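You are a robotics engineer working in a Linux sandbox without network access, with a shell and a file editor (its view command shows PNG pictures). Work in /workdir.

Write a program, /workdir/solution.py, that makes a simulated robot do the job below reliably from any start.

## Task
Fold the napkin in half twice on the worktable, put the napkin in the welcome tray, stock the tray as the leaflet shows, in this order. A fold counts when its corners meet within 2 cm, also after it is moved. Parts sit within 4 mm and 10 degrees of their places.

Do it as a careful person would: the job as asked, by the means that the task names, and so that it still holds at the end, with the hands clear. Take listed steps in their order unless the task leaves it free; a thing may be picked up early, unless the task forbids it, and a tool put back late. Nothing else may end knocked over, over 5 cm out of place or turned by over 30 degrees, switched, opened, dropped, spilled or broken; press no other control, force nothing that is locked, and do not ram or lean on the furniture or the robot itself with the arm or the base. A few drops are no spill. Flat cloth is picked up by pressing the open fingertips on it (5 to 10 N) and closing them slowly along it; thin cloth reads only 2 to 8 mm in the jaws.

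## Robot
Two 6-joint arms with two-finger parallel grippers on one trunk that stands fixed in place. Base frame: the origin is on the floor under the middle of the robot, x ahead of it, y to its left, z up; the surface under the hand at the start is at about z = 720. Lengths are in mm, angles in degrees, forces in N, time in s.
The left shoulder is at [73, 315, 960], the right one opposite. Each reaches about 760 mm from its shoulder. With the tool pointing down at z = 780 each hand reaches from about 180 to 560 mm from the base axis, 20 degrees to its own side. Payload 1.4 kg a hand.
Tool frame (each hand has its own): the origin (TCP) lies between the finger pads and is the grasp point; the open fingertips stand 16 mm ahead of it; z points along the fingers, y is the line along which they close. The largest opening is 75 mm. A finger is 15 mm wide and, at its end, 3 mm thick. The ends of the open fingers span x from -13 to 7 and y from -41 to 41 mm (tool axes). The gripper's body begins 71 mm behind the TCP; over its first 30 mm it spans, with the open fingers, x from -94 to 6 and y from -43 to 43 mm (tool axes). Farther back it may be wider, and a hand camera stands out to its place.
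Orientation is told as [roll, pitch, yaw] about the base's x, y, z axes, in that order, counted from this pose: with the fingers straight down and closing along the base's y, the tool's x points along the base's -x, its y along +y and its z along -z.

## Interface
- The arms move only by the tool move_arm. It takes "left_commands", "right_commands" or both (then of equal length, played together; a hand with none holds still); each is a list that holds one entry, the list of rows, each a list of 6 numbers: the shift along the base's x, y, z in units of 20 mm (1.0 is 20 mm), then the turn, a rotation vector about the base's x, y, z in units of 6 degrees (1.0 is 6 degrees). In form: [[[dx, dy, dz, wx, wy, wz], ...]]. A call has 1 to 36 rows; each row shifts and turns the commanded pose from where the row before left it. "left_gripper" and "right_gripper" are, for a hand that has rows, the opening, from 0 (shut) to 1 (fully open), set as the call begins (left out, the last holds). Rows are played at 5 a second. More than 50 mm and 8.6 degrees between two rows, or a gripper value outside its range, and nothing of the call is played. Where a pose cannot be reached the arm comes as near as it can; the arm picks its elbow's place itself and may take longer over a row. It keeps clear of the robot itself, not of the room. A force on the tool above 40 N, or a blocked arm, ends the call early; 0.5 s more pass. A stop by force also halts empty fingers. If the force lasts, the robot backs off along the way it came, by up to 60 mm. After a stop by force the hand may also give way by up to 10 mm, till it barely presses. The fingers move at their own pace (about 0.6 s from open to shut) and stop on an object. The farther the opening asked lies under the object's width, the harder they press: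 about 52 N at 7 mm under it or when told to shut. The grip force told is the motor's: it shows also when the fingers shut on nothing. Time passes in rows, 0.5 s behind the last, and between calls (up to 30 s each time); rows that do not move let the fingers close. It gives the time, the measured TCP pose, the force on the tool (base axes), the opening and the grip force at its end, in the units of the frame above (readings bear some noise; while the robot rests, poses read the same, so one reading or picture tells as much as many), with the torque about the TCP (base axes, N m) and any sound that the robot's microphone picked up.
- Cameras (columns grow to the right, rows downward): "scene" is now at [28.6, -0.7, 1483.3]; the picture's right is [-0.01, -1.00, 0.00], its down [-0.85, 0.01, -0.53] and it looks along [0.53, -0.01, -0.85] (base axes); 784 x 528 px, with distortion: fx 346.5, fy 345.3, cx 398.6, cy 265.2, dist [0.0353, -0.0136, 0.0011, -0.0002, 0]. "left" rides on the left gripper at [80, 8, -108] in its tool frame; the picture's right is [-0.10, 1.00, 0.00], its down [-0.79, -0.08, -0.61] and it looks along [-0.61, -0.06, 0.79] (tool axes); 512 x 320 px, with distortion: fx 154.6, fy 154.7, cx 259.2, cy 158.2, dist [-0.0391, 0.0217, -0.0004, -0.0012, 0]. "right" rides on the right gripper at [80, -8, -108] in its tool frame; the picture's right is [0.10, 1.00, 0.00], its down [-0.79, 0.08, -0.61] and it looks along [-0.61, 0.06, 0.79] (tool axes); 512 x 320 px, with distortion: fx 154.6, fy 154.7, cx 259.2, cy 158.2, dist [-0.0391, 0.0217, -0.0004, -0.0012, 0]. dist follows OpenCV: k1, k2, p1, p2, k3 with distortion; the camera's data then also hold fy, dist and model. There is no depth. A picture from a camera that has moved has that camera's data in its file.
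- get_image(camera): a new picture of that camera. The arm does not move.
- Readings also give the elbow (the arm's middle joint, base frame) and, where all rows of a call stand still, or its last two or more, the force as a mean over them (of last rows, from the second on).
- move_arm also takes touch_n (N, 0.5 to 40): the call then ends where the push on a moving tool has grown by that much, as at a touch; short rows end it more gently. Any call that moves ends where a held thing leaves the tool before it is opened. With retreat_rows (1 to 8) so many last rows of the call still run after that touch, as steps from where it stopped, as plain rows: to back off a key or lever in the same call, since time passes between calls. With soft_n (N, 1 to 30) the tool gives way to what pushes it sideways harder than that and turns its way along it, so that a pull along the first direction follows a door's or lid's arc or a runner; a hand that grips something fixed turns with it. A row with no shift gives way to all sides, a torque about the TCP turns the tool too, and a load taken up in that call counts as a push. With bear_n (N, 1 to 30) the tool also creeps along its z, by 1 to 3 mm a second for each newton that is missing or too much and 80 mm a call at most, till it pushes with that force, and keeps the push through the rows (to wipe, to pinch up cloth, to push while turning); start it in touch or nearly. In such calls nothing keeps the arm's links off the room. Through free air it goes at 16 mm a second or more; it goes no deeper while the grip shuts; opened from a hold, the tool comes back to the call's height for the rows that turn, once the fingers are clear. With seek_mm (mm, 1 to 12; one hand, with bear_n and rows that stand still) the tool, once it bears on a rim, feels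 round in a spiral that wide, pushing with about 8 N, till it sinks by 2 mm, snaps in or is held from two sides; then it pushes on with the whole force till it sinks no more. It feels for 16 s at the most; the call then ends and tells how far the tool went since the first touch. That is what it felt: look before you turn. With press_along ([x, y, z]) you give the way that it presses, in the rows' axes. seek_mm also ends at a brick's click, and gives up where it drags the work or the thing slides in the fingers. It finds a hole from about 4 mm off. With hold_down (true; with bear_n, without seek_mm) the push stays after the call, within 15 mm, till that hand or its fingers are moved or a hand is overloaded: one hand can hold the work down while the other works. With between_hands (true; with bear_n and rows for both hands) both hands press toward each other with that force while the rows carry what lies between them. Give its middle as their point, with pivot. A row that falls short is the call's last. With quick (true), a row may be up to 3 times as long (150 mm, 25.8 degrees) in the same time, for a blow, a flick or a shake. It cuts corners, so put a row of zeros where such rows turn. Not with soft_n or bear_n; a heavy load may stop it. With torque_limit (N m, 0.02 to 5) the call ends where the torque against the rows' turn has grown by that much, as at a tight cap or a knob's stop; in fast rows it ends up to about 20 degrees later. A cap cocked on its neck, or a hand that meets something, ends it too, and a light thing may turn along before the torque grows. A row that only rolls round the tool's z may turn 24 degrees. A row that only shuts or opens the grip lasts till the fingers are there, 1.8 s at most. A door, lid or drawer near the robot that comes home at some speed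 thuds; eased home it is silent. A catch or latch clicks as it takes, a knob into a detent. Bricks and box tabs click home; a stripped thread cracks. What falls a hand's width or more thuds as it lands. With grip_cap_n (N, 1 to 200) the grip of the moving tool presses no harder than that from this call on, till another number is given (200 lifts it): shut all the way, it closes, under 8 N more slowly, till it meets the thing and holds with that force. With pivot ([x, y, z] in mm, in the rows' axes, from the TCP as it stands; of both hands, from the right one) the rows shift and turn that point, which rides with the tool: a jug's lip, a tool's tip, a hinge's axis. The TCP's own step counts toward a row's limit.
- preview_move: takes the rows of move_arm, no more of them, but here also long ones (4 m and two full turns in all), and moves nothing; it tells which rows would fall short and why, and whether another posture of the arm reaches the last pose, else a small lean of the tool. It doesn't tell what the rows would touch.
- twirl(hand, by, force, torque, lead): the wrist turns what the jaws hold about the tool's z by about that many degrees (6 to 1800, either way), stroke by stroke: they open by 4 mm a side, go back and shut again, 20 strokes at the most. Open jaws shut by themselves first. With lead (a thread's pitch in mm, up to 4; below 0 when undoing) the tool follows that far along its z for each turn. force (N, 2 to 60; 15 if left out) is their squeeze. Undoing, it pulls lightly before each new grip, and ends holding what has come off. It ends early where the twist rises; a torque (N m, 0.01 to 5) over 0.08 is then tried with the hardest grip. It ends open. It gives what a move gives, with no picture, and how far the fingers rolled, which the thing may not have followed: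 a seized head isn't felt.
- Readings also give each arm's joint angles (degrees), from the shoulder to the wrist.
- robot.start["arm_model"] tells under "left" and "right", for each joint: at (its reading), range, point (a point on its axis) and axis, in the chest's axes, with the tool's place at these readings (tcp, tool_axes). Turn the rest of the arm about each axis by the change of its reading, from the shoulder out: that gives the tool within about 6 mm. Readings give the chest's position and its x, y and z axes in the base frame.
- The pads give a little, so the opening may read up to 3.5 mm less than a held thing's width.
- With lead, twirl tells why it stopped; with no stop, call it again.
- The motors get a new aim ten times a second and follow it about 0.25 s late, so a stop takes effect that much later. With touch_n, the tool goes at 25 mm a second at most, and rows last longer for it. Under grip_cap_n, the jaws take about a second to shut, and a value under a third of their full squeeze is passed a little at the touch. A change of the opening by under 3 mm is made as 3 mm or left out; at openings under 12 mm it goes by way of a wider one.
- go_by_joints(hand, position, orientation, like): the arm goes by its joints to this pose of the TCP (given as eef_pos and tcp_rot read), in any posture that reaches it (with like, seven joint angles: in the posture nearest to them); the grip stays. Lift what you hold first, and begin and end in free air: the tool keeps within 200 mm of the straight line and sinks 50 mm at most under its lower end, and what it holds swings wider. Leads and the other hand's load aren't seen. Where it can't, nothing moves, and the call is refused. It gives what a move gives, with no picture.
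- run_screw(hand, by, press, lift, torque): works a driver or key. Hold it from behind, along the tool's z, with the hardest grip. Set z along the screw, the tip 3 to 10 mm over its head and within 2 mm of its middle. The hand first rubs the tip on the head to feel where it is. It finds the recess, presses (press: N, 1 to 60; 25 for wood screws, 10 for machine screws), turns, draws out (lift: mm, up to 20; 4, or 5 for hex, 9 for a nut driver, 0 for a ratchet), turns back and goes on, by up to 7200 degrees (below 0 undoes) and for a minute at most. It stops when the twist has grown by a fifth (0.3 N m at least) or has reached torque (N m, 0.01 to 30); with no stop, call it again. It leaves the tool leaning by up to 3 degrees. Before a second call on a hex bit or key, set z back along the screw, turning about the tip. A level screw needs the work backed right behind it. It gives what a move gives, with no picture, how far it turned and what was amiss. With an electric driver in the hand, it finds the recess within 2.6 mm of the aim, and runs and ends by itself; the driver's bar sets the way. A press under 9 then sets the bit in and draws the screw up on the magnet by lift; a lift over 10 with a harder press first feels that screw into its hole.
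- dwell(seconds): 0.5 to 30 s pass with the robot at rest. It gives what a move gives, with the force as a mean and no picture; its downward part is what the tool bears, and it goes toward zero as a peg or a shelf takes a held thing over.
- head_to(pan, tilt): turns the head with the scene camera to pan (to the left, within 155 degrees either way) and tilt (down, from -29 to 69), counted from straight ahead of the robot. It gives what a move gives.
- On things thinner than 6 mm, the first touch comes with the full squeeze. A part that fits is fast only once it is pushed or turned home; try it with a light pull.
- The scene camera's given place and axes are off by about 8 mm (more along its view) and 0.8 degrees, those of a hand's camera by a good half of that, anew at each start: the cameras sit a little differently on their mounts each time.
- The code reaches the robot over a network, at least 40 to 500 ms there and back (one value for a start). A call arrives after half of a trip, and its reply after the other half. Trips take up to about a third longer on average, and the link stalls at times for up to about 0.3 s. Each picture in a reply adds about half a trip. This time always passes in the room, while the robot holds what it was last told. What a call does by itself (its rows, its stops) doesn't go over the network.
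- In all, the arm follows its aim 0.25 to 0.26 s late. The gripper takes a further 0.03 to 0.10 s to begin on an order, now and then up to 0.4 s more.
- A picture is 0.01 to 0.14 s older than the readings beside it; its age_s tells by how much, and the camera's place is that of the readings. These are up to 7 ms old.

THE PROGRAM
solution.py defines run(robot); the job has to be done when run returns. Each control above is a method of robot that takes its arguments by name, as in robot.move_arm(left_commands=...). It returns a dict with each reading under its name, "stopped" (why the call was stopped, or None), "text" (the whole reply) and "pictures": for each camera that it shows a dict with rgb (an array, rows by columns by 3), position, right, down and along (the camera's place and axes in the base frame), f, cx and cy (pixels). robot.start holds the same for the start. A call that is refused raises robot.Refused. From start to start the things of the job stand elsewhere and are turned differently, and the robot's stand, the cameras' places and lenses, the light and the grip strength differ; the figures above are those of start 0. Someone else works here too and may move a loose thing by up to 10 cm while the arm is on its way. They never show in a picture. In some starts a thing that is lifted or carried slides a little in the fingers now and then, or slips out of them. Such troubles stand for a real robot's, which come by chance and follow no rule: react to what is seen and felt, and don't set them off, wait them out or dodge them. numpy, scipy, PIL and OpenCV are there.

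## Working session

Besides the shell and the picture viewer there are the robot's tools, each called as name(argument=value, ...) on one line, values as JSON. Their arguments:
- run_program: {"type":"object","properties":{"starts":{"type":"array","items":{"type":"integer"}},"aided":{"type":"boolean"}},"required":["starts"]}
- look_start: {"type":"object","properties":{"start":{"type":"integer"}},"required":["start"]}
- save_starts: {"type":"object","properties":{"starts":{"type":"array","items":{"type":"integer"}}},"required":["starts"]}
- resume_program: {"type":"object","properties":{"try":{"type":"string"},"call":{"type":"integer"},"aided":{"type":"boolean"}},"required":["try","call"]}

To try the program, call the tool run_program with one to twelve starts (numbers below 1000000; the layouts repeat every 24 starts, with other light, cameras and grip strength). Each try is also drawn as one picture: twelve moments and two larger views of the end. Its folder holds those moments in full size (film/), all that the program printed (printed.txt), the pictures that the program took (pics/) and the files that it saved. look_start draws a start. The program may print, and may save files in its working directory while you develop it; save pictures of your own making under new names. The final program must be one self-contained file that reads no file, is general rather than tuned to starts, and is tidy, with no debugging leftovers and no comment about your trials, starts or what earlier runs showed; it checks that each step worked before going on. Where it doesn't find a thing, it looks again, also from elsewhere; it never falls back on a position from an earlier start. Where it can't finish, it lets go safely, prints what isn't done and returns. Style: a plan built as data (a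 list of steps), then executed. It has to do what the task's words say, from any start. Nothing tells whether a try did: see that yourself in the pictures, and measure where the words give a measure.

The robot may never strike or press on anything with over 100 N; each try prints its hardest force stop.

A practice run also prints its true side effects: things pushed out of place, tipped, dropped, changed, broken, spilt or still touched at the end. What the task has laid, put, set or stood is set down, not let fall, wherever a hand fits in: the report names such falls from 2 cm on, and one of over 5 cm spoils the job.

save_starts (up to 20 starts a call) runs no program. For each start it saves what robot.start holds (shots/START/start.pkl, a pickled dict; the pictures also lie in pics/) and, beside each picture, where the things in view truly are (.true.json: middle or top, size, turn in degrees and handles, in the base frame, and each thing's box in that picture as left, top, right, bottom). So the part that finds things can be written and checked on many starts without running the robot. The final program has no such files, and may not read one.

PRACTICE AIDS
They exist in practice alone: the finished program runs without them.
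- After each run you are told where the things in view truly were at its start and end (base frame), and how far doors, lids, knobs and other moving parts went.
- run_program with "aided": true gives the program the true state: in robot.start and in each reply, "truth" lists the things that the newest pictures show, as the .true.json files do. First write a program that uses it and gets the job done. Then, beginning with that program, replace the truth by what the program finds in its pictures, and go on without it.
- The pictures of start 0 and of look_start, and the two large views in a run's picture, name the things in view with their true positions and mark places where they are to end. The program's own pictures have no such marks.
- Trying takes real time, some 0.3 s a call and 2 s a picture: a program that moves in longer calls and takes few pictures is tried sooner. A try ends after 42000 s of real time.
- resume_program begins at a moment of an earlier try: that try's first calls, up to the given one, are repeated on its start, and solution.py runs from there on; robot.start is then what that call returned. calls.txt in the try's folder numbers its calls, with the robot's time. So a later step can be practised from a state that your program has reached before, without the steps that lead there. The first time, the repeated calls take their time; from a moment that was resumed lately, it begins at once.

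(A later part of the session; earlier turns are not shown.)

```bash
cd /workdir; wc -l dev/src/*.py; ls runs | tail -5
```

```text
  220 dev/src/a_geometry.py
  159 dev/src/b_table.py
  347 dev/src/c_arms.py
   48 dev/src/d_room.py
   31 dev/src/e_tray.py
  164 dev/src/g_cloth.py
  127 dev/src/k_hands.py
  481 dev/src/m_napkin.py
 1577 total
069_start624
070_start624
071_start624
072_start624
073_start624
```

```bash
cd /workdir/dev; cat src/m_napkin.py | head -420
```

```text
# ---------------------------------------------------------------- handling the napkin

HALF = NAPKIN / 2
RIDGE_INSET = 17.0
P = dict(op1=44, f1=8, cap=8, low=14, roll1=20, roll2=20, ahead2=210, fs=10, reach=95, insf=16, insc=14, opf=72, opc=44, ff=20, fc=10, out=0.6)


@dataclass
class Pinch:
    """Where the fingertips meet the cloth, and the hand's yaw, opening and lean there."""
    point: np.ndarray
    yaw: float
    opening: float = 50.0
    lean: float = 0.0
    cost: float = 0.0
    press: float = 8.0
    squeeze: float = 60.0

    @property
    def pose(self):
        return by_nib(self.point, tool(self.yaw, self.lean))


@dataclass
class Lay:
    """A planned lift of the napkin through the stops of `rise`, and its way down through the points of `slope`.

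    A stop gives, for each hand, the point of its nib and its orientation. `across` points from the right hand to the left.
    """
    pinches: dict
    rise: list
    across: np.ndarray
    widest: float
    slope: list
    rolls: tuple = (0,) * 12

    def stop(self, middle, span, roll=0.0):
        return {arm: (middle + arm.side * span / 2 * self.across, turn(np.radians(roll) * Y) @ R) for arm, (_, R) in self.rise[-1].items()}

    def descent(self, span):
        return [self.stop(point, span, roll) for point, roll in zip(self.slope, self.rolls)]


class ClothWork(Worker):
    """Pinching, hanging and laying cloth."""

    grips = ()
    failures = ()

    def see_cloth(self):
        self.park()
        view = self.overview()
        self.table.add(view, self.covered)
        self.free = ~hidden(1e6 * Z, self.table, self.things()) & ~self.covered
        return find_cloth(view, self.table, grow(hidden(view.p, self.table, self.things()), 1))

    def is_free(self, middle, way, long, wide, spare=4):
        d = (self.table.points[::3, ::3] - middle) @ np.array([way, np.cross(Z, way)]).T
        inside = (np.abs(d) < [long / 2, wide / 2]).all(-1)
        return (inside & ~self.free[::3, ::3]).sum() < spare

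    def pinch_options(self, arm, wish, spread, leans):
        """Pinches like the wished one that an arm can make with both fingertips on the table, each with the arm's shape."""
        options, out = [], bearing(wish.point - arm.chain.base)
        for change, flip in itertools.product(range(-spread, spread + 1, 10), (0, 180)):
            yaw, last = out + wrap(wish.yaw + change + flip - out), None
            for lean in sorted(leans, key=abs) if abs(yaw - out) < (90 if spread > 20 else 130) else []:
                if spread > 20 and last is not None and lean < last + 15:
                    continue
                cost = (change / (5 + spread / 4)) ** 2 + (lean / 35) ** 2 + (lean / 36) ** 6 + (abs(yaw - out) / 100) ** 4
                pinch = replace(wish, yaw=yaw, lean=lean, cost=cost)
                q = arm.joints(shifted(pinch.pose, -8 * Z), margin=9)
                if q is not None and clearance(arm.shape(q, wish.opening), self.solids()) > 5 and self.can_rise(arm, pinch.pose):
                    last = lean
                    options.append((pinch, arm.shape(q, wish.opening)))
        return options

    def can_rise(self, arm, pose):
        try:
            return all(self.leaned(arm, nib_of(pose) + by * Z, pose[1], 7.0) for by in (70, 170))
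        except Trouble:
            return False

    def choose_pinches(self, wishes, spread, leans=range(-25, 41, 5)):
        """The best pinches like the wished ones that the hands can make together."""
        if sum(arm.side * wish.point[1] for arm, wish in wishes.items()) < -40 and len(wishes) > 1:
            return None
        options = [self.pinch_options(arm, wish, spread, leans) for arm, wish in wishes.items()]
        best, least = None, np.inf
        for choice in sorted(itertools.product(*options), key=lambda c: sum(pinch.cost for pinch, _ in c)):
            pinches, shapes = zip(*choice)
            cost = sum(pinch.cost for pinch in pinches)
            if cost > least:
                break
            gap = gap_between(*shapes) if len(shapes) > 1 else np.inf
            cost += 0.2 * max(ARM_GAP + 12 - gap, 0)
            if gap > ARM_GAP and cost < least:
                best, least = dict(zip(wishes, pinches)), cost
        return best

    def holding(self, stop, margins=(11.0,)):
        """Poses for a stop, leaned as reach and room need it."""
        for margin, gap, least in itertools.product(margins, (ARM_GAP + 10, ARM_GAP), (-30, 10, 20, 30, 40)):
            try:
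                poses = {arm: self.leaned(arm, point, R, margin, least, margin, 4.0) for arm, (point, R) in stop.items()}
            except Trouble:
                continue
            if self.gap(poses, 5) > gap - 11 + margin:
                return poses
        raise Trouble('the hands cannot hold the napkin there')

    def carry(self, stops, **options):
        poses = [self.holding(stop, (11.0, 7.0, 3.0)) for stop in stops]
        self.body.move({arm: [p[arm] for p in poses] for arm in stops[0]}, **options)

    def approach(self, pinches):
        """Brings open fingertips to just above the cloth. Returns the poses in which they will touch it."""
        self.travel({arm: self.raised(arm, pinch.pose, 70) for arm, pinch in pinches.items()},
                    {arm: pinch.opening for arm, pinch in pinches.items()})
        for arm in pinches:
            self.look(arm)
        poses = {arm: self.leaned(arm, pinch.point, pinch.pose[1], 6.0) for arm, pinch in pinches.items()}
        hover = {arm: shifted(pose, 12 * Z) for arm, pose in poses.items()}
        self.body.move({arm: [pose] for arm, pose in hover.items()}, pace=18)
        self.body.settle(hover, within=1.2, rounds=3, degrees=1.0)
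        return poses

    def pinch(self, pinches, lift=25.0):
        """Presses open fingertips on the cloth, shuts them and lifts. A light press takes the upper layer, a firm one all."""
        poses, like = self.approach(pinches), next(iter(pinches.values()))
        self.body.move({arm: [shifted(pose, -2 * Z)] for arm, pose in poses.items()}, pace=8, rest=3, push={arm: -pinch.press * (Z + P['out'] * flat(poses[arm][1][:, 2])) for arm, pinch in pinches.items()}, pressing=True)
        HOOK('pressed', poses)
        for _ in range(2):
            if not self.body.grip({arm: 0 for arm in poses}, rows=int(4 + max(arm.opening for arm in poses) / 6), grip_cap_n=like.squeeze)['stopped']:
                break
        HOOK('shut')
        self.body.move({arm: [self.raised(arm, pose, lift)] for arm, pose in poses.items()}, pace=15)
        HOOK('lifted')
        self.check_held(poses)

    @staticmethod
    def holds_cloth(arm):
        return 0.3 < arm.opening < 24 and arm.squeeze > 1

    def check_held(self, arms):
        if not all(map(self.holds_cloth, arms)):
            raise Trouble('the napkin is not in the fingers')

    def let_go(self, arms, opening=30):
        if arms:
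            self.grips = [nib_of(arm.pose) for arm in arms]
            self.body.grip({arm: max(opening, arm.opening) for arm in arms}, rows=3)
            self.body.move({arm: [self.raised(arm, arm.pose, 35), self.raised(arm, shifted(arm.pose, 20 * arm.side * Y), 70)]
                            for arm in arms}, pace=20, rest=0)

    def stretch(self, lay):
        """Moves the hands apart till the cloth between them is taut. Returns how far apart they are."""
        def span():
            return (nib_of(self.left.pose) - nib_of(self.right.pose)) @ lay.across

        top = np.mean([point for point, _ in lay.rise[-1].values()], axis=0)
        while span() < lay.widest - 6:
            before, step = span(), min(lay.widest / 8, lay.widest - span())
            self.carry([lay.stop(top, before + step)], pace=10, pressing=True)
            self.check_held(self.arms)
            if span() < before + 0.5 * step:
                break
        return span()

    def plan_lay(self, pinches, slope, across, widest=0.0, follow=None, rolls=(0,) * 12):
        """How to lift the napkin and draw it down a slope, with the hands abreast along `across`.

        The hands turn by the share `follow` of the cloth's turn; without it they turn as suits their reach.
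        """
        middle = np.mean([pinch.point for pinch in pinches.values()], axis=0)
        top = at_height((middle + slope[0]) / 2, slope[0][2])
        line = sum(arm.side * (pinch.point - middle) for arm, pinch in pinches.items())
        spin = wrap(bearing(across) - bearing(line)) if widest else 0.0
        span = widest and np.clip(0.95 * norm(line), min(160, widest - 8), widest - 8)
        for share in (follow,) if follow else (1.0, 0.6, 0.2):
            rise = [{} for _ in range(4)]
            for arm, pinch in pinches.items():
                yaw, lean = pinch.yaw + share * spin, pinch.lean
                if not follow:
                    yaw, lean = -arm.side * share * np.clip(-arm.side * (pinch.yaw + spin), -35, 110), 0
                for stop, t, up in zip(rise, (0.1, 0.4, 0.7, 1), (0.45, 0.75, 0.9, 1)):
                    aside = arm.side * (norm(line) + t * (span - norm(line))) / 2 * heading(bearing(line) + t * spin)
                    stop[arm] = (middle + (top - middle) * [t, t, up] + aside,
                                 tool(pinch.yaw + t * (yaw - pinch.yaw), pinch.lean + t * (lean - pinch.lean)))
            lay = Lay(pinches, rise, heading(bearing(line) + spin), widest, slope, rolls)
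            try:
                for stop in [stop for apart in {span, widest} for stop in lay.descent(apart)[::-1] + [lay.stop(top, apart)]] + rise:
                    self.holding(stop)
                for a, b in itertools.pairwise(lay.descent(span)):
                    self.holding({arm: blend(a[arm], b[arm], 0.5) for arm in a}, (7.0,))
                return lay
            except Trouble:
                continue
        return None

    def lay(self, lay):
        """Takes hold of the napkin, hangs it and lays it down again."""
        HOOK('plan', lay.pinches)
        arms = list(lay.pinches)
        try:
            self.pinch(lay.pinches)
            self.carry(lay.rise, pace=28)
            self.check_held(arms)
            span = self.stretch(lay) - lay.widest / 80 if lay.widest else 0
            self.carry(lay.descent(span)[:1], pace=22, rest=3, loaded=True)
            self.check_held(arms)
            HOOK('hang')
            self.carry(lay.descent(span)[1:], pace=18, loaded=True)
            HOOK('down')
            self.failures = ()
        except Trouble:
            self.failures += (lay.pinches,)
            self.sink([arm for arm in arms if self.holds_cloth(arm)])
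            raise
        finally:
            self.let_go([arm for arm in arms if arm.opening < 20 or nib_of(arm.pose)[2] < TABLE_Z + 40])

    def sink(self, arms):
        """Takes hands that still hold cloth down to the middle of the free table, if they can get there."""
        try:
            if arms and max(nib_of(arm.pose)[2] for arm in arms) > TABLE_Z + 45:
                place, middle = self.free_places()[0], np.mean([nib_of(arm.pose) for arm in arms], axis=0)
                self.carry([{arm: (at_height(place + nib_of(arm.pose) - middle, z), arm.pose[1]) for arm in arms}
                            for z in (middle[2], TABLE_Z + 20)], pace=25, loaded=True)
        except Trouble:
            pass

    def free_places(self):
        """Middles of free patches of table for the open napkin, the roomiest and handiest first."""
        wish, found = np.array([self.table.low[0] + 168, 0, TABLE_Z]), []
        taken = np.pad(~self.free, 1, constant_values=True).astype(np.float32)
        for spare in (120, 100, 80, 60, 40, 20, 0, -20, -40):
            cells = ((NAPKIN + np.array([spare, min(spare, 30)])) / CELL).astype(int)
            blocked = cv2.boxFilter(taken, -1, tuple(cells), normalize=False, borderType=cv2.BORDER_REPLICATE)[1:-1, 1:-1]
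            places = self.table.points[blocked < 25]
            if len(places):
                cost = np.linalg.norm((places - wish) * [3, 1, 1], axis=1) - spare - min(spare, 40)
                found.append((cost.min(), places[cost.argmin()]))
        if not found:
            raise Trouble('there is no room for the napkin on the table')
        return [place for _, place in sorted(found, key=lambda f: f[0])]


class NapkinWork(ClothWork):
    """Spreading and folding the napkin."""

    def long_slope(self, end, way, length):
        """A slope that starts as far back as there is room."""
        room = end[0] - max(self.table.low[0] - 45, 185) if way[0] > 0 else self.table.low[0] + 345 - end[0]
        start = end - way * min(room / abs(way[0]), 1.4 * length)
        return [start + (length + 60) * Z, start + (length + 15) * Z, (start + end) / 2 + (length / 2 + 10) * Z, end + 5 * Z]

    def was_held(self, bend):
        return any(norm(flat(bend.point - grip)) < 80 for grip in self.grips)

    def two_hand_spreads(self, cloth):
        """Lays that take the napkin by the ends of a hem and draw it out with that hem in front."""
        choices = []
        for merit, start, end in cloth.hems()[:8] if cloth.area > 0.3 * NAPKIN ** 2 else cloth.far_sides():
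            if min(start.hold[0][0], end.hold[0][0]) > self.table.low[0] + 15:
                merit -= 250 * (self.was_held(start) and self.was_held(end))
                for side, bends in ((1, (end, start)), (-1, (start, end))):
                    spin = abs(wrap(90 * side - bearing(end.point - start.point)))
                    if spin < 125:
                        choices.append((merit - np.interp(cloth.area / NAPKIN ** 2, [0.5, 0.8], [0.2, 1.2]) * spin - 10 * side, side, bends))
        for _, side, bends in sorted(choices, key=lambda choice: -choice[0])[:14]:
            wishes = {arm: Pinch(*bend.hold) for arm, bend in zip(self.arms, bends)}
            pinches = self.is_new(wishes) and self.choose_pinches(wishes, 80)
            for place in self.free_places()[:3] if pinches else []:
                end = place + side * (HALF - 8) * X
                if side > 0 and self.dips()[0] > 0:
                    yield self.plan_lay(pinches, self.over_edge(end, NAPKIN - 14, 130), Y, NAPKIN - 8)
                yield self.plan_lay(pinches, self.long_slope(end, side * X, NAPKIN - 14), Y, NAPKIN - 8)

    def is_new(self, wishes):
        """Whether these pinches differ from those that have failed since the napkin last moved."""
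        return not any(failed.keys() == wishes.keys() and all(norm(failed[arm].point - wish.point) < 12 for arm, wish in wishes.items())
                       for failed in self.failures)

    def one_hand_spreads(self, cloth):
        """Lays that take the napkin by a sharp tip and draw it out along the diagonal."""
        bends = [bend for bend in cloth.bends() if bend.hold[0][0] > self.table.low[0] + 15]
        for bend in sorted(bends, key=lambda bend: bend.angle - 60 * cloth.squareness(bend) + 80 * self.was_held(bend))[:4]:
            for arm in sorted(self.arms, key=lambda arm: -arm.side * bend.point[1]):
                wishes = {arm: Pinch(*bend.hold)}
                pinches = self.is_new(wishes) and self.choose_pinches(wishes, 80)
                way = heading(45 * arm.side)
                for place in self.free_places()[:3] if pinches else []:
                    yield self.plan_lay(pinches, self.long_slope(place + 160 * way, way, 1.15 * NAPKIN), Y)

    def spread_once(self, cloth, one_hand=False):
        """Takes some of the folds out of the napkin by hanging it."""
        two, one = self.two_hand_spreads(cloth), self.one_hand_spreads(cloth)
        self.lay(first(itertools.chain(one, two) if one_hand else itertools.chain(two, one), 'the napkin offers no place to take it by'))

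    def in_order(self, cloth):
        """The napkin's corners, counter-clockwise, with the side that was last held between the second and the third."""
        corners = cloth.corners()
        k = np.linalg.norm((corners + np.roll(corners, -1, axis=0)) / 2 - np.mean(self.grips, axis=0), axis=1).argmin()
        return np.roll(corners, 1 - k, axis=0)

    def lies_open(self, cloth):
        a, b, c, d = self.in_order(cloth)
        return (cloth.area > 0.9 * NAPKIN ** 2 and abs(norm(a - d) - NAPKIN) < 10 and min(norm(b - a), norm(c - d)) > NAPKIN - 22
                and abs(unit(b - a + c - d)[0]) > 0.85)

    def over_edge(self, end, hanging, dip):
        """The way for hanging cloth down in front of the table and then over the edge, which strokes it flat."""
        near = self.table.low[0]
        x = max(near - 55, 204)
        return [np.array([x, end[1], TABLE_Z + z]) for x, z in
                ((x, hanging + 45), (x, hanging - dip), (near + 25, 0.6 * (hanging - dip)), (end[0] - 40, 16), (end[0], 6))]

    def dips(self):
        """How far hanging cloth may be let down in front of the table."""
        return (60, -15) if self.table.low[0] > 245 else (-15,)

    def abreast(self, wishes, leans):
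        return self.choose_pinches(dict(zip(self.arms, sorted(wishes, key=lambda wish: -wish.point[1]))), 0, leans)

    def lanes(self, wide, long):
        """Middles of free lanes from the table's near edge: roomy ones near the robot's middle first."""
        x, found = self.table.low[0] + long / 2 + 8, []
        for spare, y in itertools.product((60, 30, 10, -10), sorted(range(-220, 221, 5), key=abs)):
            if all(abs(y - other) >= 20 for other in found) and self.is_free(np.array([x, y, TABLE_Z]), X, long, wide + spare):
                found.append(y)
        return found

    def folds(self, pinches, wide, ahead, roll):
        """Lays that take cloth by its middle line, so that its halves hang side by side."""
        for dip, y, far in itertools.product(self.dips(), self.lanes(wide, ahead), (ahead, 175)) if pinches else ():
            way = self.over_edge(np.array([self.table.low[0] + far, y, TABLE_Z]), HALF - 10, dip)
            widest = norm(pinches[self.left].point - pinches[self.right].point) + 10
            for rolls in ((0, 0, 0, roll, roll), (30, 35, 30, roll, roll), (30, 35, 30, 20, 20)):
                yield self.plan_lay(pinches, way, Y, widest, 1.0, rolls)

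    def swivels(self, middle, closed):
        """Ways for both hands to turn the strip under their fingertips, so that one end points at the robot."""
        choices = []
        for angle, way, x, y in itertools.product((60, 75, 90), (1, -1), range(165, 211, 15), range(-140, 141, 20)):
            place, spin = np.array([self.table.low[0] + x, y, TABLE_Z]), wrap(way * angle - bearing(closed))
            choices.append((norm(place - middle) + 3 * (90 - angle) + 0.5 * abs(spin) + 0.5 * abs(y) + x, place, spin, way))
        for spare, (_, place, spin, way) in itertools.product((12, -10, -30), sorted(choices, key=lambda choice: choice[0])):
            stops = [(middle + t * (place - middle), bearing(closed) + t * spin) for t in np.linspace(0, 1, 7)]
            stops[-1] = place, stops[-1][1] + 5 * np.sign(spin)
            if all(self.is_free(point, heading(yaw), HALF + spare, NAPKIN + spare) for point, yaw in stops[:1:-1]):
                across = HALF / 2 * heading(bearing(closed) + spin)
                if self.abreast(self.across_strip(place + across, place - across), range(20, 46, 5)):
                    yield self.presses(stops)

    def presses(self, stops):
        """The hands' ways for moving the strip through stops of its middle and its heading."""
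        ways = {}
        for arm in self.arms:
            points = [point + arm.side * (P['reach'] + 0.5 * k) * heading(yaw + 90) for k, (point, yaw) in enumerate(stops)]
            start = bearing(points[3] - arm.chain.base) - stops[3][1]
            for lean in (0, 10, 20, 30, 40):
                way = [Pinch(point, start + yaw, 20, lean) for point, (_, yaw) in zip(points, stops)]
                if all(self.can_press(arm, pinch) for pinch in way[::-1]):
                    ways[arm] = way
                    break
            else:
                return None
        apart = all(self.gap({arm: way[k].pose for arm, way in ways.items()}, 20) > ARM_GAP for k in range(len(stops)))
        return ways if apart else None

    def can_press(self, arm, pinch):
        q = arm.joints(shifted(pinch.pose, -8 * Z), margin=9)
        return q is not None and clearance(arm.shape(q, pinch.opening), self.solids()) > 5

    def swivel(self, cloth):
        a, b, c, d = self.in_order(cloth)
        ways = first(self.swivels(cloth.middle, np.cross(unit(c - b + d - a), Z)), 'there is no room to turn the napkin')
        HOOK('plan', {arm: way[0] for arm, way in ways.items()})
        poses = self.approach({arm: way[0] for arm, way in ways.items()})
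        self.body.move({arm: [pose] for arm, pose in poses.items()}, pace=8, rest=3, push={arm: -P['fs'] * Z for arm in ways}, pressing=True)
        self.body.move({arm: [pinch.pose for pinch in way[1:]] for arm, way in ways.items()}, pace=14, bear=-P['fs'] * Z)
        self.let_go(self.arms, 20)
        way = ways[self.left]
        self.grips = [np.mean(self.grips, axis=0) + turn(np.radians(way[-1].yaw - way[0].yaw) * Z) @ ((b + c) / 2 - cloth.middle)]

    def fold_once(self, cloth):
        a, b, c, d = self.in_order(cloth)
        ends = cloth.on_border([a + HALF * unit(b - a), d + HALF * unit(c - d)], unit(b - a + c - d))
        HOOK('ends', ends)
        along = unit(ends[1] - ends[0])
        wishes = [Pinch(end + RIDGE_INSET * way, bearing(along), P['op1'], press=P['f1']) for end, way in zip(ends, (along, -along))]
        lays = (self.folds(self.abreast(wishes, range(least, 41, 5)), NAPKIN, 235, P['roll1']) for least in (10, 20, -25))
        self.lay(first(itertools.chain.from_iterable(lays), 'there is no room to fold the napkin'))

    @staticmethod
    def across_strip(closed, free):
        """Pinches that raise both layers of the strip between a point of its closed edge and one of its hems."""
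        across = unit(free - closed)
        return [Pinch(closed + P['insc'] * across, bearing(across), P['opc'], press=P['fc']),
                Pinch(free - P['insf'] * across, bearing(across), P['opf'], press=P['ff'])]

    def fold_again(self, cloth):
        a, b, c, d = self.in_order(cloth)
        closed, free = cloth.on_border([(b + c) / 2, (a + d) / 2], unit(c - b + d - a))
        HOOK('note', ('snap', [round(norm(p - q), 1) for p, q in zip((closed, free), [(b + c) / 2, (a + d) / 2])]))
        pinches = self.abreast(self.across_strip(closed, free), range(20, 46, 5))
        self.lay(first(self.folds(pinches, HALF, P['ahead2'], P['roll2']), 'there is no room to fold the napkin again'))

    def unfold_strip(self, cloth):
        """Takes the upper layer by its hem and draws the napkin out again."""
        a, b, c, d = self.in_order(cloth)
        inward = unit(b - a + c - d)
        for ends in sorted([(a, d), (d, a)], key=lambda ends: -ends[0][1]):
            along = unit(ends[1] - ends[0])
            side = np.sign(np.cross(along, inward)[2]) * -1
            pinches = self.choose_pinches({arm: Pinch(end + 24 * way + 28 * inward, bearing(along), 36)
                                           for arm, end, way in zip(self.arms, ends, (along, -along))}, 20)
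            for place in self.free_places()[:3] if pinches else []:
                yield self.plan_lay(pinches, self.long_slope(place + side * (HALF - 8) * X, side * X, NAPKIN - 14), Y, NAPKIN - 8)
```

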